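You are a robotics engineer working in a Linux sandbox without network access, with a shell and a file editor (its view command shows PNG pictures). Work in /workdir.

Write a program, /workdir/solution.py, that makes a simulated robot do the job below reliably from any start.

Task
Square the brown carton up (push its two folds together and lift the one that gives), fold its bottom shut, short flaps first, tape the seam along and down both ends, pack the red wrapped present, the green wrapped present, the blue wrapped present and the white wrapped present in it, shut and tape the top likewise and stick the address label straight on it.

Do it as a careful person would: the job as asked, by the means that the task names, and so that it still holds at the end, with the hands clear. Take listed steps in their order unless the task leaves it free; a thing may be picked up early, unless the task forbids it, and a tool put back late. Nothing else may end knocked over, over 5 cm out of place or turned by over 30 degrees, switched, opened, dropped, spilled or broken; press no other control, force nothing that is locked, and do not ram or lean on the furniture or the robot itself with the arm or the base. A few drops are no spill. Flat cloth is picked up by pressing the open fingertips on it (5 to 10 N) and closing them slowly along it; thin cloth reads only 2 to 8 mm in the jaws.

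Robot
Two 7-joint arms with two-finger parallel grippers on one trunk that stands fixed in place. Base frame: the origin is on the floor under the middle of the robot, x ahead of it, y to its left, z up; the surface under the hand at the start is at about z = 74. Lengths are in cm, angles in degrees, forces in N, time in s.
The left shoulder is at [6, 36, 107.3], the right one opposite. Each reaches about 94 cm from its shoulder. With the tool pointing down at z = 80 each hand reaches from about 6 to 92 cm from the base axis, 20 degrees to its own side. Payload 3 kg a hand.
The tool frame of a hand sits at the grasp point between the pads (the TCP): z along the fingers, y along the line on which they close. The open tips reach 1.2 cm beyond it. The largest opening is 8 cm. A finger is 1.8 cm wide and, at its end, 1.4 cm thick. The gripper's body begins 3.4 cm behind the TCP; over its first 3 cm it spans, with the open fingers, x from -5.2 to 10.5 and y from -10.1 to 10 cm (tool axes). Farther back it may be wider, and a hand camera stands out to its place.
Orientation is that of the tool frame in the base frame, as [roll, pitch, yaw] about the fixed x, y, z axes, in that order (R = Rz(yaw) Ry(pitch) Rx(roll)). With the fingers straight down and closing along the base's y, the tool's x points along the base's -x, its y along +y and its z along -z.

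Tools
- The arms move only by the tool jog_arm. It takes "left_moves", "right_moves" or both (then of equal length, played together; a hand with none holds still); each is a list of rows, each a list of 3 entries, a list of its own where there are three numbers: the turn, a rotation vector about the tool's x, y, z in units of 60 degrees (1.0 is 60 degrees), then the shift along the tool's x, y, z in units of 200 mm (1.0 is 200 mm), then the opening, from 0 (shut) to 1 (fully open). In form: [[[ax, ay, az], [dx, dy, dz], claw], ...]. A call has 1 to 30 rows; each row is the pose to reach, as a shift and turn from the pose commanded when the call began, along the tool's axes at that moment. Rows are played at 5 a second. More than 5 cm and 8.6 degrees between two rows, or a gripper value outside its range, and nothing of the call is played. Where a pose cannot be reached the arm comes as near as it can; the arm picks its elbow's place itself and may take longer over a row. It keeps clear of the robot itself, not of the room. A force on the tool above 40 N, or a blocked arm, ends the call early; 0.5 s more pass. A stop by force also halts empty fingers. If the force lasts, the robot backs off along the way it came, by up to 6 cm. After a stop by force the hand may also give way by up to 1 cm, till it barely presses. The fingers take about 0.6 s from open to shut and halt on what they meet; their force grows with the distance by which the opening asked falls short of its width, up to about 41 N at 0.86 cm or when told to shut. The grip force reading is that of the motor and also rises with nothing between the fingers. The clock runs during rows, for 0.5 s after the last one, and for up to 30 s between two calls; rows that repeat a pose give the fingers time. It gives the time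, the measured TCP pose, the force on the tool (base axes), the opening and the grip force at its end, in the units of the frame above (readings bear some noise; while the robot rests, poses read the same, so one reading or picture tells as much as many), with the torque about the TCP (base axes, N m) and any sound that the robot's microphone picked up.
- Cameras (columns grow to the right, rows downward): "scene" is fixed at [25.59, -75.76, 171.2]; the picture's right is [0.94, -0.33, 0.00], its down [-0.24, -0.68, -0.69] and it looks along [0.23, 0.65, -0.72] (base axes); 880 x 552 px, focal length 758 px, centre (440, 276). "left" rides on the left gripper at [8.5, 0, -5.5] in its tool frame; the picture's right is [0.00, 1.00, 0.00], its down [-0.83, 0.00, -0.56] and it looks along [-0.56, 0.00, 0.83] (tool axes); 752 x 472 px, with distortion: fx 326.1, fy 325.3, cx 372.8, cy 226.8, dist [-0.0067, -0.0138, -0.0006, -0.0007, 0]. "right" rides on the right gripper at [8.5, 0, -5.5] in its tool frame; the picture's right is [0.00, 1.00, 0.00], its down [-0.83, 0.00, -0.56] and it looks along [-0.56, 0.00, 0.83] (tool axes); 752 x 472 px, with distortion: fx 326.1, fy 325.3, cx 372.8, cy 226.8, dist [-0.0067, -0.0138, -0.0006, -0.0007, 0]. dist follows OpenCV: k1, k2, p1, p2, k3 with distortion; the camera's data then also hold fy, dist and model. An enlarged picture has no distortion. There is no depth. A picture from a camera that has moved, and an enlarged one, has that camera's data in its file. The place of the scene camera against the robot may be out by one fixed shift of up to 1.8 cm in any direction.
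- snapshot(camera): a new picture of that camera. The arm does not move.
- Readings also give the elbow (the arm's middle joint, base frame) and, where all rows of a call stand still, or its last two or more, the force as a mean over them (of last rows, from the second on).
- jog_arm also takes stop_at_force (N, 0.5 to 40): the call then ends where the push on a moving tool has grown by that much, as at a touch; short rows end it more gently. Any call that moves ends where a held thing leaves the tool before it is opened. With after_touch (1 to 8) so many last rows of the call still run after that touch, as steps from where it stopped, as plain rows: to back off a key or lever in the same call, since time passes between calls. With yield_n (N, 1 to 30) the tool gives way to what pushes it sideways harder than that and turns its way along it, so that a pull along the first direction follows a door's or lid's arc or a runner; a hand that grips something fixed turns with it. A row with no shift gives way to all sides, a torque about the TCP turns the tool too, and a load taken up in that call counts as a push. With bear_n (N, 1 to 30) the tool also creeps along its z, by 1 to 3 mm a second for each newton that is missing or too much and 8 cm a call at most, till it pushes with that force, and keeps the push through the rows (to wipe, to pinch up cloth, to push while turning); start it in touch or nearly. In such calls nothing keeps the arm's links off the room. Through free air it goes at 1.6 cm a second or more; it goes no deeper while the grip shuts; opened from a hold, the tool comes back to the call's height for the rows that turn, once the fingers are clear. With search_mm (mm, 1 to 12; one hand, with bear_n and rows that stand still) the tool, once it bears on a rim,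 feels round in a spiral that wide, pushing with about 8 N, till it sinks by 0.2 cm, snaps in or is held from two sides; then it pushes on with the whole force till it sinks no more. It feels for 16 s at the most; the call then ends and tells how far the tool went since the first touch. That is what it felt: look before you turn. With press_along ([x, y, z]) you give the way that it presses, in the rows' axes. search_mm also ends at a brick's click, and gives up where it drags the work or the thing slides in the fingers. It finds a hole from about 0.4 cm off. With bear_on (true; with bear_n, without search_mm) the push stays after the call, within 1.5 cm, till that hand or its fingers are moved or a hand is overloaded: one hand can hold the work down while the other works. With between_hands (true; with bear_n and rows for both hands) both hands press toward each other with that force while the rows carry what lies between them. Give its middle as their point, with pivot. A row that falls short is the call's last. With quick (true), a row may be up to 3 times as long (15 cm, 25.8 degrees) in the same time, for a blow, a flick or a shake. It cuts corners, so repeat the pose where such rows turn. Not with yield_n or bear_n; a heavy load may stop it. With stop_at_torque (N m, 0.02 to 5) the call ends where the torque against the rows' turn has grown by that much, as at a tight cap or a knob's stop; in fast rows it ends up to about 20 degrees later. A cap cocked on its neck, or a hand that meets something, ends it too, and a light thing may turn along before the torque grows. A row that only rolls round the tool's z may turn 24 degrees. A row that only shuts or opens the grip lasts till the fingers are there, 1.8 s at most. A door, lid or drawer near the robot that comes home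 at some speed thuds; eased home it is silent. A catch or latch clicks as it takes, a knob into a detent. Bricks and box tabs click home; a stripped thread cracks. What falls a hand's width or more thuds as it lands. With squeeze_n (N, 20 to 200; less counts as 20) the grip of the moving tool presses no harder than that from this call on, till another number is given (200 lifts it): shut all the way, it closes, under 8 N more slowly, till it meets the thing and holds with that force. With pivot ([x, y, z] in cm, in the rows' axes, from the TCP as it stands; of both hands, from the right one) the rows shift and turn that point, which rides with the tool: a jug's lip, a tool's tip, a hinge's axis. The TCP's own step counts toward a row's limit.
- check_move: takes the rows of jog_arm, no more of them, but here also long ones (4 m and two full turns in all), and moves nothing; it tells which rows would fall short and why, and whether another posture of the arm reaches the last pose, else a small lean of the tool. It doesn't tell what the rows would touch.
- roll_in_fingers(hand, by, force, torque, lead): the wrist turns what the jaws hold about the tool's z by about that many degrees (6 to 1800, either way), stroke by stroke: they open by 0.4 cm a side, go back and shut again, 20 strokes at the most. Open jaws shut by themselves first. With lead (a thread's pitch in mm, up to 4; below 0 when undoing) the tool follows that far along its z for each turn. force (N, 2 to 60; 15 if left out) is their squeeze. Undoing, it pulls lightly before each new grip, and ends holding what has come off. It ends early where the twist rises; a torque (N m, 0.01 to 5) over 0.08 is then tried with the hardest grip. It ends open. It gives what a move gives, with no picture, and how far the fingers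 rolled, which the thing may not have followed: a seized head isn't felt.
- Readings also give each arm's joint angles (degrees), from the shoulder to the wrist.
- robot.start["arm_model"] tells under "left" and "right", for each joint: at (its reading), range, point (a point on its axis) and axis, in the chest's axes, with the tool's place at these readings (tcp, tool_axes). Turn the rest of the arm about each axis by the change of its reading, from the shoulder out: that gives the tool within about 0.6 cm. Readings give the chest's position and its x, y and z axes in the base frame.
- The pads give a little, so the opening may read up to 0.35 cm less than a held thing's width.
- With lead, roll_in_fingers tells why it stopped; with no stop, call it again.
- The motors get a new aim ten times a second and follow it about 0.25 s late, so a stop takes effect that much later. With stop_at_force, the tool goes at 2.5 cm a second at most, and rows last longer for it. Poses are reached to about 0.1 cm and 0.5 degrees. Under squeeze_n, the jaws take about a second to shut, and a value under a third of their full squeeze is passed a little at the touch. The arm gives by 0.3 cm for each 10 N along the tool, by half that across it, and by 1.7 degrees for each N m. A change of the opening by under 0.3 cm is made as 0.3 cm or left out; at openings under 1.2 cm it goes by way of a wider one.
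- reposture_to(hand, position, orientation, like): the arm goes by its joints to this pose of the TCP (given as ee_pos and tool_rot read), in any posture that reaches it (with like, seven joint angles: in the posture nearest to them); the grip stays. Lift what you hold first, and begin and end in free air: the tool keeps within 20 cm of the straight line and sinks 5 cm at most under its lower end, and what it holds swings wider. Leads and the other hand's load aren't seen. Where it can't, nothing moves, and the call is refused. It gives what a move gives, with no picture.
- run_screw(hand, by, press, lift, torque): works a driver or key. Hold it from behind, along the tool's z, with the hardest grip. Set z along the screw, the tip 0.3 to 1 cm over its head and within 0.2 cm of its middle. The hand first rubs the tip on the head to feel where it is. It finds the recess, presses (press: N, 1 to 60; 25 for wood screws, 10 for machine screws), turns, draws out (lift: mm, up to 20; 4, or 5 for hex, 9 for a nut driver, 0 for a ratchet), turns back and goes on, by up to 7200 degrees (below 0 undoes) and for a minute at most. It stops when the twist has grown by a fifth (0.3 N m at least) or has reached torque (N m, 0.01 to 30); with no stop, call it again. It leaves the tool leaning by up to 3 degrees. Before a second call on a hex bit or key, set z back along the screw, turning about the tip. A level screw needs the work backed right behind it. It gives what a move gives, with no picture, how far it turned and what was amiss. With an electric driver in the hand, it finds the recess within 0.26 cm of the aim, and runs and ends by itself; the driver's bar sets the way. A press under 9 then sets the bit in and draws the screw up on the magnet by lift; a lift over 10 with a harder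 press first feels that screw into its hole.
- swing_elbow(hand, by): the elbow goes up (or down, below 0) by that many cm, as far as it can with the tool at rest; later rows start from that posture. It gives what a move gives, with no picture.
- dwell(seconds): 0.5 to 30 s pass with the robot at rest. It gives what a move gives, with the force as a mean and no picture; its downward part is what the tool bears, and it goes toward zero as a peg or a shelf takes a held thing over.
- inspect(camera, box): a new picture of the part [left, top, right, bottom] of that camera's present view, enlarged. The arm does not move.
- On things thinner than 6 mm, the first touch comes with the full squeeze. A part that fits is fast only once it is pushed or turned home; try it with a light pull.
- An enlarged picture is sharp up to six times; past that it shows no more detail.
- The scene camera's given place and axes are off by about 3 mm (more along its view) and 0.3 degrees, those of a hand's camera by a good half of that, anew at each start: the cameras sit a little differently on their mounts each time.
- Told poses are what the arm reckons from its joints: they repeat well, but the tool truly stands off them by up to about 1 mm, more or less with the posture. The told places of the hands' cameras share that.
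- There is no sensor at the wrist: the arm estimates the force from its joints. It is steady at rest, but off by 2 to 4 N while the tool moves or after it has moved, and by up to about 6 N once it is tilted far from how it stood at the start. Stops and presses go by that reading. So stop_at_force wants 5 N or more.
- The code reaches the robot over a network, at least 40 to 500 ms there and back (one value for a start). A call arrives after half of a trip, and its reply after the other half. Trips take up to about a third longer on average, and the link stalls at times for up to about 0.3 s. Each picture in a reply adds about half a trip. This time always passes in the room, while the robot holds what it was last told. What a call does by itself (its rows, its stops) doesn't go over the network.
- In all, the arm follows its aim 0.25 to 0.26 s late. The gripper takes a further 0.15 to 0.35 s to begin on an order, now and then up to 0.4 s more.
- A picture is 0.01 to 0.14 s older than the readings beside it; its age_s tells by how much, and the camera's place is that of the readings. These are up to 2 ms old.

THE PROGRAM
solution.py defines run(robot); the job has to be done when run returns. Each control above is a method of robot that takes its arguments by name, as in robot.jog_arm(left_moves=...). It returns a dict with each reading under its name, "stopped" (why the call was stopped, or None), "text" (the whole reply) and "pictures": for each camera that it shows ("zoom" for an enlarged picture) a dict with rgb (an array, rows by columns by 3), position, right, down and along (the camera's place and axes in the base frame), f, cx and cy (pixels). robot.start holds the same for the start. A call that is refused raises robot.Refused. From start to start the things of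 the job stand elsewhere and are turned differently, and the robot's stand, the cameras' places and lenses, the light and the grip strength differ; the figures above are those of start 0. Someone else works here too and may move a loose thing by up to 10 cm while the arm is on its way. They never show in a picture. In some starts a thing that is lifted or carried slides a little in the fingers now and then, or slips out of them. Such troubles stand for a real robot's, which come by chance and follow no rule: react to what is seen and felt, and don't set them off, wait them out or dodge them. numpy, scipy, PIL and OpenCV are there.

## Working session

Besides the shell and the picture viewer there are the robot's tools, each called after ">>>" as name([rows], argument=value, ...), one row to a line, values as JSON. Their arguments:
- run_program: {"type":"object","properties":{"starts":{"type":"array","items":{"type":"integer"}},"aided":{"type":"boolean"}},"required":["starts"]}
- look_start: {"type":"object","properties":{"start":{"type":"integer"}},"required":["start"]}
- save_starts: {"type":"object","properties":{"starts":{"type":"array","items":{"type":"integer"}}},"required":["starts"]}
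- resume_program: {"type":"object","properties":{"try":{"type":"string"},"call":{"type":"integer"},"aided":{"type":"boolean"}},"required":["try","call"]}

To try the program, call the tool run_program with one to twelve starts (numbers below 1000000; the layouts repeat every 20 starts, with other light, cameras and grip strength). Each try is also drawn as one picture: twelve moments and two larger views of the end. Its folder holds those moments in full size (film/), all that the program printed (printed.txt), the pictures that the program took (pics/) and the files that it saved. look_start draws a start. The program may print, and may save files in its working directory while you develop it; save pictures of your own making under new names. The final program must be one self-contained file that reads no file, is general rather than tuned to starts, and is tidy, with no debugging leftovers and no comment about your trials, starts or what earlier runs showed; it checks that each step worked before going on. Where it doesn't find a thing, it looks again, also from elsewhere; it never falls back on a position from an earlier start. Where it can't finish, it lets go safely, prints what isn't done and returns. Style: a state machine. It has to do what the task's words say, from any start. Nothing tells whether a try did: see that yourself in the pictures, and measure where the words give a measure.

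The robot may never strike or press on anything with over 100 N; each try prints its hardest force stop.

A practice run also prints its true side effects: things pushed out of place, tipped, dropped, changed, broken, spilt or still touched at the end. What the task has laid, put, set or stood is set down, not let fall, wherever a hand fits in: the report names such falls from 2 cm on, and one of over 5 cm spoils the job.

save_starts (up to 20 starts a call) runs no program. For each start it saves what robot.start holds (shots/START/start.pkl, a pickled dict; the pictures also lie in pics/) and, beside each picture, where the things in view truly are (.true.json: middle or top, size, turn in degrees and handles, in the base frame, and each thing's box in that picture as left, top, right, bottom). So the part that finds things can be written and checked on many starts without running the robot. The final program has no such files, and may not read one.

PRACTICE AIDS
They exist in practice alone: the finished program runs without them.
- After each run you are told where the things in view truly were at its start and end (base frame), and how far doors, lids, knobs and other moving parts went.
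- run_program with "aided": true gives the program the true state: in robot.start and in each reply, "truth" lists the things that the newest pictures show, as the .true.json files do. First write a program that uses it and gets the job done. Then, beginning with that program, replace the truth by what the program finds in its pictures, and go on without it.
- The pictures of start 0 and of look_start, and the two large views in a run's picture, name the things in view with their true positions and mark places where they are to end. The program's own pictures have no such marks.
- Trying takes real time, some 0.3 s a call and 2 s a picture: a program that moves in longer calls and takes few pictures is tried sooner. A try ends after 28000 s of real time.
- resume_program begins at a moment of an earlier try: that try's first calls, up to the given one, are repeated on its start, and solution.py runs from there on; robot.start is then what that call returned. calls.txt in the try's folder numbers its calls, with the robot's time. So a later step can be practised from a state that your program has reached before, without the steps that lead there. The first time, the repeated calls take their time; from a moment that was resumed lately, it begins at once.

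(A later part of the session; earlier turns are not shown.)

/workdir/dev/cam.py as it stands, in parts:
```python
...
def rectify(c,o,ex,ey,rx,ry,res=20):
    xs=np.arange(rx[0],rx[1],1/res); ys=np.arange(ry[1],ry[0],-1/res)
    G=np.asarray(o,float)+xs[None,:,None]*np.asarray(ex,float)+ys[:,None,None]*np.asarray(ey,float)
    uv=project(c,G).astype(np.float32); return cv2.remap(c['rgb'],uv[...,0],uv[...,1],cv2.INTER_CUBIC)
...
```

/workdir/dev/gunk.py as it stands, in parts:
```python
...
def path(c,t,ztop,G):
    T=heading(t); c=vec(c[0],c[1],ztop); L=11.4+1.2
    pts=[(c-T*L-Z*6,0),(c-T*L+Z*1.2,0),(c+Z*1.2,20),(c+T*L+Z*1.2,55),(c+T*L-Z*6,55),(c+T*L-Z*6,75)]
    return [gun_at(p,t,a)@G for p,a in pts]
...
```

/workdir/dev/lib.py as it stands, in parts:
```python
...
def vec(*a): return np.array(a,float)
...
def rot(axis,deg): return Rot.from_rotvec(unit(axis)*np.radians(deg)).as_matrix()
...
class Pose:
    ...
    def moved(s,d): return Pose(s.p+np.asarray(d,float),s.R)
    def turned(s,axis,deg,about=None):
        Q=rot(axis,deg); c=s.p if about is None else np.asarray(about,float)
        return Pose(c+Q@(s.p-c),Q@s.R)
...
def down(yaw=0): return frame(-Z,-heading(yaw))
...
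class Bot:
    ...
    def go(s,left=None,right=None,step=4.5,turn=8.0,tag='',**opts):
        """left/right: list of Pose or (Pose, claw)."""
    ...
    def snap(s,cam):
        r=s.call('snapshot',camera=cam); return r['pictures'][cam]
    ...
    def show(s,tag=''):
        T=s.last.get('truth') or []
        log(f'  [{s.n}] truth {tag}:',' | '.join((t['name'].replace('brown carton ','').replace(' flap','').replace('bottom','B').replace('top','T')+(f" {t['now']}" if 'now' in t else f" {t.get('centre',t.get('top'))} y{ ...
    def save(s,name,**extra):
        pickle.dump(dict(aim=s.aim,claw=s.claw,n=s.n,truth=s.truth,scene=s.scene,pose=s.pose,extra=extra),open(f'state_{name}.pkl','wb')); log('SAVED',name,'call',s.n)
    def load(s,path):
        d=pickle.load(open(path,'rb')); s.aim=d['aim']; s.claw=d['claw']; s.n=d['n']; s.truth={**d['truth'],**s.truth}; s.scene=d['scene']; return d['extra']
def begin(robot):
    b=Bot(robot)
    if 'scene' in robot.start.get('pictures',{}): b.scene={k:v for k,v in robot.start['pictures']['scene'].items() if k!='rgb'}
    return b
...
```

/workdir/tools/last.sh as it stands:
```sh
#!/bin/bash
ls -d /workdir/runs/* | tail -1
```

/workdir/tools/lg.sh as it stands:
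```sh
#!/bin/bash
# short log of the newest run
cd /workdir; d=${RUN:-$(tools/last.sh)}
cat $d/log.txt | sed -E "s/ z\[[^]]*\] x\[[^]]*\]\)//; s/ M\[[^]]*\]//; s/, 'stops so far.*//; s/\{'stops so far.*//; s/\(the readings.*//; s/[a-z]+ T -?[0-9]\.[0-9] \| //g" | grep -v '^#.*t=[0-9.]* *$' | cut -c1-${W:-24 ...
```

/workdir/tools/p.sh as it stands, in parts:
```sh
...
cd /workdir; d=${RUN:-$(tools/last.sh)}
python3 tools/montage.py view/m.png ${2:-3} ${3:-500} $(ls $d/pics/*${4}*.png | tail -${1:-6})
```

>>> resume_program(try="015_start10", call=99, aided=true)

```text
start 10: the program ran to its end; ended at 145 s after 13 calls; force stops 0; side effects: none; picture: runs/016_start10/film.png
truly, at the start (base frame, cm): brown carton middle [61.5, -6.0, 74.2], turned -90.0 degrees; wrapped present middle [60.8, 24.4, 76.5], turned -83.0 degrees; brown carton inside top [57.0, -6.0, 81.8], turned -90.0 degrees; wrapped present middle [61.4, 14.4, 76.7], turned -90.0 degrees; wrapped present middle [52.4, 23.8, 76.2], turned -88.0 degrees; wrapped present middle [53.0, 13.8, 76.4], turned -81.0 degrees; address label middle [75.4, 19.5, 81.5], turned -90.0 degrees; brown carton back bottom flap middle [52.6, -21.0, 75.1], turned to 0.0 degrees (shut 90.0, open 0.0); brown carton front bottom flap middle [52.6, -6.0, 74.2], turned to 0.0 degrees (shut 90.0, open 0.0); brown carton right bottom flap middle [53.0, -24.5, 74.4], turned to -0.0 degrees (shut 90.0, open 0.0); brown carton left bottom flap middle [53.0, -2.5, 74.8], turned to 0.0 degrees (shut 90.0, open 0.0); brown carton back wall middle [61.5, -21.0, 75.1], turned to 178.0 degrees (shut 90.0, open 0.0); present board middle [56.9, 19.1, 74.4], turned -86.0 degrees; brown carton right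 wall middle [61.5, -24.5, 74.4], turned to 2.0 degrees (shut 90.0, open 0.0); brown carton left wall middle [61.5, -2.5, 74.8], turned to 2.0 degrees (shut 90.0, open 0.0); brown carton back top flap middle [70.4, -21.0, 75.1], turned to 0.0 degrees (shut 90.0, open 0.0)
truly, at the end (base frame, cm): brown carton middle [49.0, -15.1, 86.6], turned -72.0 degrees; wrapped present middle [60.8, 24.4, 76.5], turned -83.0 degrees; brown carton inside top [56.2, -12.7, 91.1], turned -72.0 degrees; wrapped present middle [61.4, 14.4, 76.7], turned -90.0 degrees; wrapped present middle [52.4, 23.8, 76.2], turned -88.0 degrees; wrapped present middle [53.0, 13.9, 76.4], turned -81.0 degrees; address label middle [75.4, 19.5, 81.5], turned -90.0 degrees; brown carton left bottom flap middle [53.6, -6.0, 93.5], turned to 54.4 degrees (shut 90.0, open 0.0); brown carton right bottom flap middle [59.4, -21.2, 93.6], turned to 53.5 degrees (shut 90.0, open 0.0); brown carton front bottom flap middle [48.5, -15.2, 95.5], turned to -6.7 degrees (shut 90.0, open 0.0); brown carton back bottom flap middle [64.4, -12.0, 95.5], turned to -6.4 degrees (shut 90.0, open 0.0); brown carton left wall middle [53.0, -3.0, 86.6], turned to 82.6 degrees (shut 90.0, open 0.0); brown carton right wall middle [60.0, -24.2, 86.6], turned to 82.6 degrees (shut 90.0, open 0.0); brown carton back wall middle [64.0, -12.1, 86.6], turned to 97.4 degrees (shut 90.0, open 0.0); brown carton left top flap middle [53.0, -2.9, 78.2], turned to -1.0 degrees (shut 90.0, open 0.0); brown carton right top flap middle [60.0, -24.2, 78.2], turned to 0.6 degrees (shut 90.0, open 0.0)
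truly, parts that move: brown carton back bottom flap turns from 90 (shut) to 0 (open) degrees: 0 at the start, -18 to 0 on the way, -6.4 at the end; brown carton front bottom flap turns from 90 (shut) to 0 (open) degrees: 0 at the start, -18.7 to 0 on the way, -6.7 at the end; brown carton right bottom flap turns from 90 (shut) to 0 (open) degrees: -0 at the start, -0 to 106.9 on the way, 53.5 at the end; brown carton left bottom flap turns from 90 (shut) to 0 (open) degrees: 0 at the start, 0 to 109.1 on the way, 54.4 at the end; brown carton back wall turns from 90 (shut) to 0 (open) degrees: 178 at the start, 90.8 to 178 on the way, 97.4 at the end; brown carton right wall turns from 90 (shut) to 0 (open) degrees: 2 at the start, 2 to 89.2 on the way, 82.6 at the end; brown carton left wall turns from 90 (shut) to 0 (open) degrees: 2 at the start, 2 to 89.2 on the way, 82.6 at the end; brown carton back top flap turns from 90 (shut) to 0 (open) degrees: 0 at the start, 0 to 1.3 on the way, 1.3 at the end
```

```bash
cd /workdir; tools/lg.sh | sed 's/red tape gun[^|]*|//; s/ q\[.*//'
```

```text
    l P([51.48, -7.09, 105.84] err [-0.02, -0.09, -0.06] 0.5 F[-1.2, 0.0, 2.1] o0.0 g0.1
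    r P([61.6, -28.42, 106.1] err [0.1, -0.42, 0.2] 0.4 F[1.6, -1.3, -1.6] o0.0 g26.1
    r P([61.71, -20.53, 106.05] err [0.21, -0.53, 0.15] 0.5 F[2.3, -1.2, -0.2] o0.0 g26.5
    l P([51.39, -7.11, 97.87] err [-0.11, -0.11, -0.03] 0.5 F[-1.9, -0.8, 2.0] o0.0 g0.1
    r P([61.59, -20.52, 98.06] err [0.09, -0.52, 0.16] 0.4 F[1.3, -0.7, -1.3] o0.0 g26.2
    l P([48.94, -7.06, 97.86] err [-0.06, -0.06, -0.04] 0.4 F[2.2, -1.2, 1.2] o0.04 g0.1
    r P([64.08, -20.47, 98.08] err [0.08, -0.47, 0.18] 0.4 F[-3.2, 0.0, -0.8] o0.0 g26.5
  [104] truth 2.5: back wall 96.4 | right wall 83.6 | left wall 83.6 | back B -5.2 | front B -5.4 | left B 55.6 | right B 54.7 | brown carton [48.8, -13.1, 86.7] y-85.0 t90
    l P([48.04, -7.04, 97.98] err [0.04, -0.04, 0.08] 0.6 F[2.1, -1.5, -2.3] o0.04 g0.6
    r P([65.06, -20.46, 97.99] err [0.06, -0.46, 0.09] 0.4 F[-4.5, 2.5, -1.4] o0.0 g26.6
  [106] truth 3.5: back wall 99.9 | right wall 80.1 | left wall 80.1 | back B -10.7 | front B -11.1 | left B 55.9 | right B 54.9 | brown carton [48.7, -13.1, 86.9] y-81.0 t91
    l P([47.1, -7.05, 97.98] err [0.1, -0.05, 0.08] 0.5 F[4.6, -5.3, -0.5] o0.04 g1.3
    r P([66.03, -20.37, 97.96] err [0.03, -0.37, 0.06] 0.6 F[-7.1, 1.2, -1.4] o0.0 g26.5
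  [108] truth 4.5: back wall 102.2 | right wall 77.8 | left wall 77.8 | back B -14.4 | front B -15.0 | left B 56.1 | right B 55.2 | brown carton [48.8, -13.7, 86.8] y-76.0 t90
    l P([46.11, -7.06, 98.0] err [0.11, -0.06, 0.1] 0.5 F[4.3, -3.0, 1.8] o0.04 g1.6
    r P([67.03, -20.36, 98.02] err [0.03, -0.36, 0.12] 0.6 F[-5.2, 3.3, 1.4] o0.0 g26.4
  [110] truth 5.5: back wall 104.8 | right wall 75.2 | left wall 75.2 | back B -18.0 | front B -18.7 | left B 55.8 | right B 54.9 | brown carton [48.9, -14.2, 86.6] y-71.0 t90
    l P([51.41, -7.07, 97.89] err [-0.09, -0.07, -0.01] 0.8 F[-0.8, -0.4, 0.1] o0.0 g0.0
    r P([61.73, -20.44, 98.11] err [0.23, -0.44, 0.21] 0.4 F[1.2, -1.7, -1.6] o0.0 g26.6
  [112] truth back: back wall 97.4 | right wall 82.6 | left wall 82.6 | back B -6.4 | front B -6.7 | left B 54.4 | right B 53.5 | brown carton [49.0, -15.1, 86.6] y-72.0 t90
```

```bash
cd /workdir; cat > solution.py <<'E'
import sys; sys.path.insert(0,'/workdir/dev')
from lib import *
def run(robot):
    b=begin(robot); b.load('/workdir/runs/015_start10/state_m.pkl')
    H=vec(48.9,-6.5,91.65)
    def L(a): return Pose(H+vec(0,0,6.3),down(-90)).turned(Y,-a,H)
    R=Pose([64.1,-19.5,98.0],rot(X,15)@down(90))
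    b.go(left=(L(0).moved([0,3,8]),3),right=(R.moved([0,-8,8]),3))
    b.go(left=L(0).moved([0,0,4]),right=R.moved([0,0,4])); b.go(left=L(0),right=R,step=1)
    b.go(left=(L(0),0),right=(R,0))
    for a0,a1 in ((0,25),(25,50),(50,75),(75,100)):
        r=b.go(left=[L(a) for a in np.linspace(a0,a1,7)[1:]]); b.snap('left'); b.show(str(a1))
        if r or np.linalg.norm(b.moment['left'])>1.5: break
    b.go(left=[L(a) for a in np.linspace(a1,a1/2,7)[1:]]); b.go(left=(b.aim['left'],8)); b.snap('left'); b.show('rest')
E
```

```text
(no output)
```

>>> resume_program(try="015_start10", call=99, aided=true)

```text
start 10: the program ran to its end; ended at 150 s after 15 calls; force stops 0; side effects: parcel back bottom is still touched; picture: runs/017_start10/film.png
truly, at the start (base frame, cm): brown carton middle [61.5, -6.0, 74.2], turned -90.0 degrees; wrapped present middle [60.8, 24.4, 76.5], turned -83.0 degrees; brown carton inside top [57.0, -6.0, 81.8], turned -90.0 degrees; wrapped present middle [61.4, 14.4, 76.7], turned -90.0 degrees; wrapped present middle [52.4, 23.8, 76.2], turned -88.0 degrees; wrapped present middle [53.0, 13.8, 76.4], turned -81.0 degrees; address label middle [75.4, 19.5, 81.5], turned -90.0 degrees; brown carton back bottom flap middle [52.6, -21.0, 75.1], turned to 0.0 degrees (shut 90.0, open 0.0); brown carton front bottom flap middle [52.6, -6.0, 74.2], turned to 0.0 degrees (shut 90.0, open 0.0); brown carton right bottom flap middle [53.0, -24.5, 74.4], turned to -0.0 degrees (shut 90.0, open 0.0); brown carton left bottom flap middle [53.0, -2.5, 74.8], turned to 0.0 degrees (shut 90.0, open 0.0); brown carton back wall middle [61.5, -21.0, 75.1], turned to 178.0 degrees (shut 90.0, open 0.0); present board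 middle [56.9, 19.1, 74.4], turned -86.0 degrees; brown carton right wall middle [61.5, -24.5, 74.4], turned to 2.0 degrees (shut 90.0, open 0.0); brown carton left wall middle [61.5, -2.5, 74.8], turned to 2.0 degrees (shut 90.0, open 0.0); brown carton back top flap middle [70.4, -21.0, 75.1], turned to 0.0 degrees (shut 90.0, open 0.0)
truly, at the end (base frame, cm): brown carton middle [48.8, -13.0, 86.6], turned -90.0 degrees; wrapped present middle [60.8, 24.4, 76.5], turned -83.0 degrees; brown carton inside top [56.5, -13.0, 91.1], turned -90.0 degrees; wrapped present middle [61.4, 14.4, 76.7], turned -90.0 degrees; wrapped present middle [52.4, 23.8, 76.2], turned -88.0 degrees; wrapped present middle [53.0, 13.9, 76.4], turned -81.0 degrees; address label middle [75.4, 19.5, 81.5], turned -90.0 degrees; brown carton front bottom flap middle [45.9, -13.0, 94.2], turned to -49.7 degrees (shut 90.0, open 0.0); brown carton back bottom flap middle [64.2, -13.6, 95.5], turned to -0.5 degrees (shut 90.0, open 0.0); brown carton right bottom flap middle [56.7, -21.4, 93.5], turned to 54.8 degrees (shut 90.0, open 0.0); brown carton left bottom flap middle [56.4, -5.3, 93.5], turned to 55.6 degrees (shut 90.0, open 0.0); brown carton back wall middle [64.2, -13.6, 86.6], turned to 92.6 degrees (shut 90.0, open 0.0); brown carton right wall middle [56.5, -24.5, 86.6], turned to 87.4 degrees (shut 90.0, open 0.0); brown carton left wall middle [56.5, -2.1, 86.6], turned to 87.4 degrees (shut 90.0, open 0.0); brown carton front top flap middle [48.8, -13.0, 77.8], turned to 0.1 degrees (shut 90.0, open 0.0); brown carton back top flap middle [64.2, -13.6, 77.8], turned to 0.6 degrees (shut 90.0, open 0.0)
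truly, parts that move: brown carton back bottom flap turns from 90 (shut) to 0 (open) degrees: 0 at the start, -1.1 to 0 on the way, -0.5 at the end; brown carton front bottom flap turns from 90 (shut) to 0 (open) degrees: 0 at the start, -99.2 to 0 on the way, -49.7 at the end; brown carton right bottom flap turns from 90 (shut) to 0 (open) degrees: -0 at the start, -0 to 54.8 on the way, 54.8 at the end; brown carton left bottom flap turns from 90 (shut) to 0 (open) degrees: 0 at the start, 0 to 55.6 on the way, 55.6 at the end; brown carton back wall turns from 90 (shut) to 0 (open) degrees: 178 at the start, 92.1 to 178 on the way, 92.6 at the end; brown carton right wall turns from 90 (shut) to 0 (open) degrees: 2 at the start, 2 to 87.9 on the way, 87.4 at the end; brown carton left wall turns from 90 (shut) to 0 (open) degrees: 2 at the start, 2 to 87.9 on the way, 87.4 at the end; brown carton back top flap turns from 90 (shut) to 0 (open) degrees: 0 at the start, 0 to 0.7 on the way, 0.6 at the end
```

```bash
cd /workdir; tools/lg.sh '7,$p' | sed 's/red tape gun[^|]*|//'
```

```text
    l P([48.87, -6.64, 97.89] err [-0.03, -0.14, -0.06] 0.5 F[-0.2, 0.1, -0.4] o0.31 g34.3 q[24, 17, 22, 112, -8, 53, -40]
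    r P([64.27, -20.01, 98.17] err [0.17, -0.51, 0.17] 0.3 F[0.7, -1.4, -0.2] o0.35 g34.0 q[-25, 18, 39, 116, 5, 48, -81]
    l P([46.26, -6.58, 97.4] err [0.02, -0.08, 0.04] 1.0 F[2.8, 1.0, 0.5] o0.31 g34.4 q[32, 9, 17, 127, -38, 34, -11]
  [105] truth 25: back wall 92.8 | right wall 87.2 | left wall 87.2 | back B -1.1 | front B -23.0 | left B 55.6 | right B 54.8 | brown carton [48.8, -13.0, 86.6] y-90.0 t90
    l P([44.04, -6.59, 95.82] err [-0.03, -0.09, 0.12] 0.8 F[0.5, 1.1, 3.4] o0.31 g34.1 q[41, 9, 14, 132, -84, 40, 34]
  [107] truth 50: back wall 92.9 | right wall 87.1 | left wall 87.1 | back B -0.9 | front B -48.1 | left B 55.6 | right B 54.8 | brown carton [48.8, -13.0, 86.6] y-90.0 t90
    l P([42.72, -6.59, 93.41] err [-0.09, -0.09, 0.13] 0.6 F[-2.6, -0.3, 2.6] o0.31 g33.6 q[49, 16, 15, 135, -107, 67, 59]
  [109] truth 75: back wall 92.9 | right wall 87.1 | left wall 87.1 | back B -0.8 | front B -73.9 | left B 55.6 | right B 54.8 | brown carton [48.8, -13.0, 86.6] y-90.0 t90
    l P([42.59, -6.6, 90.67] err [-0.11, -0.1, 0.11] 0.5 F[-2.7, -0.4, 3.8] o0.31 g34.2 q[58, 32, 12, 132, -116, 98, 72]
  [111] truth 100: back wall 92.9 | right wall 87.1 | left wall 87.1 | back B -0.7 | front B -99.2 | left B 55.6 | right B 54.8 | brown carton [48.8, -13.0, 86.6] y-90.0 t90
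    l P([44.02, -6.63, 95.74] err [-0.05, -0.13, 0.04] 0.7 F[-3.3, 0.6, -1.5] o0.31 g34.6 q[40, 9, 15, 132, -85, 40, 34]
    l P([44.02, -6.65, 95.74] err [-0.05, -0.15, 0.04] 0.6 F[-3.3, 0.3, -2.0] o8.0 g0.1 q[40, 9, 15, 132, -85, 40, 34]
  [114] truth rest: back wall 92.6 | right wall 87.4 | left wall 87.4 | front B -49.7 | left B 55.6 | right B 54.8 | brown carton [48.8, -13.0, 86.6] y-90.0 t90
```

```bash
cd /workdir
python3 - <<'E'
import sys; sys.path.insert(0,'dev')
from cam import *
ims=[]
for i in range(20):
    c=load(f'shots/{i}/pics/000_scene.png')
    im=rectify(c,[0,0,74],[0,-1,0],[1,0,0],(-55,65),(15,105),res=3.2).copy()
    for x in range(20,105,20): cv2.line(im,(0,int((105-x)*3.2)),(8,int((105-x)*3.2)),(255,255,0),1); cv2.putText(im,str(x),(10,int((105-x)*3.2)+4),0,.35,(255,255,0),1)
    for y in range(-40,61,20): u=int((y+55)*3.2); cv2.line(im,(u,im.shape[0]-8),(u,im.shape[0]),(255,255,0),1); cv2.putText(im,str(-y),(u-8,im.shape[0]-10),0,.35,(255,255,0),1)
    cv2.putText(im,str(i),(340,20),0,.6,(255,0,255),2); ims.append(im)
Image.fromarray(np.vstack([np.hstack(ims[r*5:r*5+5]) for r in range(4)])).save('view/m.png')
E
```

```text
(no output)
```

View /workdir/view/m.png

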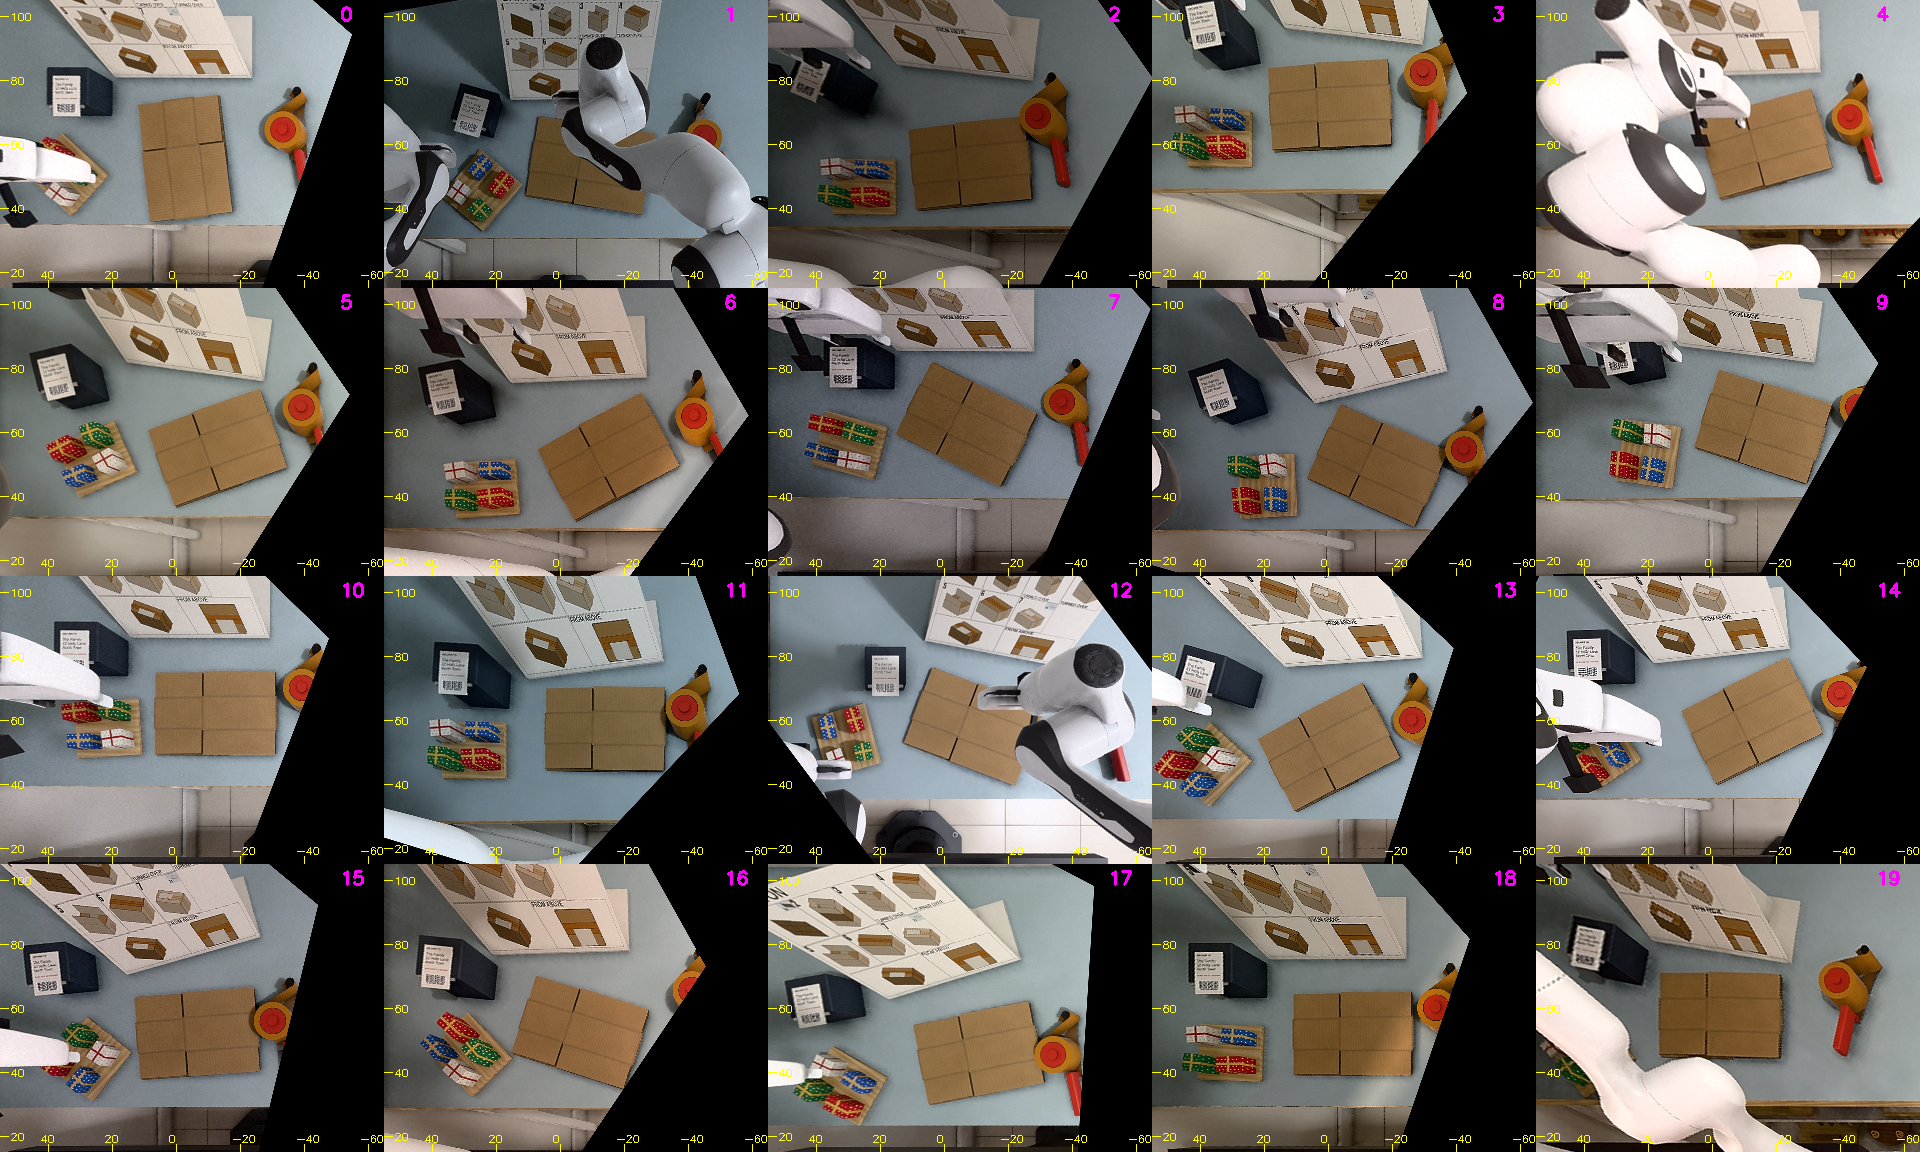

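```bash
cd /workdir && ls && cat dev/lib.py
```

```text
dev
pics
runs
shots
solution.py
start0
tools
view
import numpy as np, json, os, sys, time, pickle
from scipy.spatial.transform import Rotation as Rot
SIDES=('left','right')
X,Y,Z=np.eye(3)
def vec(*a): return np.array(a,float)
def unit(v): v=np.asarray(v,float); return v/np.linalg.norm(v)
def rot(axis,deg): return Rot.from_rotvec(unit(axis)*np.radians(deg)).as_matrix()
def rotvec(R): return np.degrees(Rot.from_matrix(R).as_rotvec())
def heading(deg): return vec(np.cos(np.radians(deg)),np.sin(np.radians(deg)),0)
def wrap(a,p=360): return (a+p/2)%p-p/2
class Pose:
    def __init__(s,p,R=None): s.p=np.array(p,float); s.R=np.eye(3) if R is None else np.array(R,float)
    def __matmul__(s,o):
        if isinstance(o,Pose): return Pose(s.p+s.R@o.p,s.R@o.R)
        return np.asarray(o,float)@s.R.T+s.p
    def inv(s): return Pose(-s.R.T@s.p,s.R.T)
    def moved(s,d): return Pose(s.p+np.asarray(d,float),s.R)
    def turned(s,axis,deg,about=None):
        Q=rot(axis,deg); c=s.p if about is None else np.asarray(about,float)
        return Pose(c+Q@(s.p-c),Q@s.R)
    def toward(s,o,f): return Pose(s.p+f*(o.p-s.p), s.R@Rot.from_rotvec(f*Rot.from_matrix(s.R.T@o.R).as_rotvec()).as_matrix())
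    def gap(s,o): return np.linalg.norm(s.p-o.p), np.linalg.norm(rotvec(s.R.T@o.R))
    def __repr__(s): return f'P({np.round(s.p,2).tolist()} z{np.round(s.R[:,2],2).tolist()} x{np.round(s.R[:,0],2).tolist()})'
def frame(z,x):
    z=unit(z); x=unit(np.asarray(x,float)-z*np.dot(x,z)); return np.column_stack([x,np.cross(z,x),z])
def down(yaw=0): return frame(-Z,-heading(yaw))
LOG=None
def log(*a):
    global LOG
    if LOG is None: LOG=open('log.txt','a')
    print(*a,file=LOG,flush=True)
class Short(Exception): pass
class Bot:
    strict=True
    def __init__(s,robot):
        s.robot=robot; s.n=0; s.truth={}; s.read(robot.start)
        s.aim={h:s.pose[h] for h in SIDES}; s.claw={h:min(8,s.opening[h]) for h in SIDES}
    def read(s,r):
        s.last=r
        for t in r.get('truth') or []:
            k=t['name']+(str(t['size']) if t['name']=='wrapped present' else '')
            s.truth[k]=t
        if 'left_ee_pos' not in r: return
        s.t=r['t']
        s.pose={h:Pose(r[h+'_ee_pos'],Rot.from_euler('xyz',r[h+'_tool_rot'],degrees=True).as_matrix()) for h in SIDES}
        s.force={h:np.array(r[h+'_force']) for h in SIDES}
        s.moment={h:np.array(r[h+'_moment']) for h in SIDES}
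        s.opening={h:r[h+'_opening'] for h in SIDES}
        s.joints={h:np.array(r[h+'_joint angles']) for h in SIDES}
    def call(s,name,**k):
        s.n+=1; r=getattr(s.robot,name)(**k); s.read(r); return r
    def report(s,tag,hands):
        r=s.last
        extra={k:v for k,v in r.items() if not any(k.endswith(e) for e in ('ee_pos','tool_rot','_force','moment','opening','joint angles','elbow','chest position','chest axes','z of','mean force')) and k not in('text','t','pictures','truth') and not k.startswith('stopped in') and v}
        extra={k:str(v)[:110] for k,v in extra.items()}
        log(f'#{s.n} t={s.t} {tag}',extra or '')
        for h in hands:
            d,a=s.aim[h].gap(s.pose[h])
            log(f'    {h[0]} {s.pose[h]} err {np.round(s.pose[h].p-s.aim[h].p,2).tolist()} {a:.1f} F{s.force[h].tolist()} M{s.moment[h].tolist()} o{s.opening[h]} g{r[h+"_grasp_force"]} q{np.round(s.joints[h]).astype(int).tolist()}')
    def go(s,left=None,right=None,step=4.5,turn=8.0,tag='',**opts):
        """left/right: list of Pose or (Pose, claw)."""
        paths={h:(p if isinstance(p,list) else [p]) for h,p in (('left',left),('right',right)) if p is not None}
        n=max(len(p) for p in paths.values())
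        rows={h:[] for h in paths}; cur={h:(s.aim[h],s.claw[h]) for h in paths}
        for i in range(n):
            nxt={}
            for h,p in paths.items():
                w=p[min(i,len(p)-1)]
                nxt[h]=(w if isinstance(w,tuple) else (w,cur[h][1]))
            m=1
            for h in paths:
                d,a=cur[h][0].gap(nxt[h][0]); m=max(m,int(np.ceil(max(d/step,a/turn)-1e-6)))
            for h in paths:
                for k in range(1,m+1): rows[h].append((cur[h][0].toward(nxt[h][0],k/m),cur[h][1]+(nxt[h][1]-cur[h][1])*k/m))
            cur=nxt
        total=len(next(iter(rows.values()))); calls=-(-total//30); size=-(-total//calls)
        for i in range(0,total,size):
            args={}
            for h in rows:
                inv=s.aim[h].inv(); out=[]
                for P,c in rows[h][i:i+size]:
                    D=inv@P; out.append([(rotvec(D.R)/60).tolist(),(D.p/20).tolist(),float(np.clip(c/8,0,1))])
                args[h+'_moves']=out
            c0=dict(s.claw); r=s.call('jog_arm',**args,**opts)
            for h in rows: s.aim[h],s.claw[h]=rows[h][min(i+size,total)-1]
            s.report(tag,list(rows))
            short=any('out of reach' in k for k in r)
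            if r['stopped'] or short or opts.get('bear_n') or opts.get('yield_n'):
                for h in rows: s.aim[h]=s.pose[h]
                if r['stopped'] or short:
                    for h in rows:
                        if abs(s.claw[h]-c0[h])>0.01: s.claw[h]=s.opening[h]
                    if short and s.strict: raise Short(tag)
                    return r['stopped'] or 'short'
        return None
    def grip(s,h,claw,**o):
        return s.go(**{h:[(s.aim[h],claw)]},tag='grip',**o)
    def repose(s,h,P,like=None):
        k=dict(hand=h,position=P.p.tolist(),orientation=Rot.from_matrix(P.R).as_euler('xyz',degrees=True).tolist())
        if like is not None: k['like']=[float(v) for v in like]
        s.call('reposture_to',**k); s.aim[h]=P; s.report('repose',[h])
    def wait(s,t):
        s.call('dwell',seconds=t); s.report('dwell',SIDES)
    def snap(s,cam):
        r=s.call('snapshot',camera=cam); return r['pictures'][cam]
    def zoom(s,cam,box):
        r=s.call('inspect',camera=cam,box=[int(round(b)) for b in box]); return r['pictures']['zoom']
    def watch(s,p,radius=22,tag=''):
        """scene zoom on a point"""
        c=s.scene; d=np.asarray(p,float)-c['position']; z=d@c['along']
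        u=c['cx']+c['f']*(d@c['right'])/z; v=c['cy']+c['f']*(d@c['down'])/z; r=c['f']*radius/z
        r=min(r,275); u=np.clip(u,r*1.59,880-r*1.59); v=np.clip(v,r,552-r)
        pic=s.zoom('scene',[max(0,u-r*1.59),v-r,min(880,u+r*1.59),v+r]); s.show(tag); return pic
    def show(s,tag=''):
        T=s.last.get('truth') or []
        log(f'  [{s.n}] truth {tag}:',' | '.join((t['name'].replace('brown carton ','').replace(' flap','').replace('bottom','B').replace('top','T')+(f" {t['now']}" if 'now' in t else f" {t.get('centre',t.get('top'))} y{t.get('yaw')} t{t.get('tilt')}")) for t in sorted(T,key=lambda t:(t['name'][-9:],t['name'])) if ('carton' in t['name'] and 'leaflet' not in t['name'] and 'inside' not in t['name'] and abs(t.get('now',1))>0.5) or 'gun' in t['name']))
    def save(s,name,**extra):
        pickle.dump(dict(aim=s.aim,claw=s.claw,n=s.n,truth=s.truth,scene=s.scene,pose=s.pose,extra=extra),open(f'state_{name}.pkl','wb')); log('SAVED',name,'call',s.n)
    def load(s,path):
        d=pickle.load(open(path,'rb')); s.aim=d['aim']; s.claw=d['claw']; s.n=d['n']; s.truth={**d['truth'],**s.truth}; s.scene=d['scene']; return d['extra']
def begin(robot):
    b=Bot(robot)
    if 'scene' in robot.start.get('pictures',{}): b.scene={k:v for k,v in robot.start['pictures']['scene'].items() if k!='rgb'}
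    return b
CAM=Pose([8.5,0,-5.5],np.column_stack([[0,1,0],[-0.8268,0,-0.5625],[-0.5625,0,0.8268]]))
def look_pose(cam_pos,target,up):
    """tool pose that puts the hand camera at cam_pos looking at target, picture's up along `up`"""
    a=unit(np.asarray(target,float)-cam_pos); d=unit(-np.asarray(up,float)+a*np.dot(up,a)); r=np.cross(d,a)
    return Pose(cam_pos,np.column_stack([r,d,a]))@CAM.inv()
```

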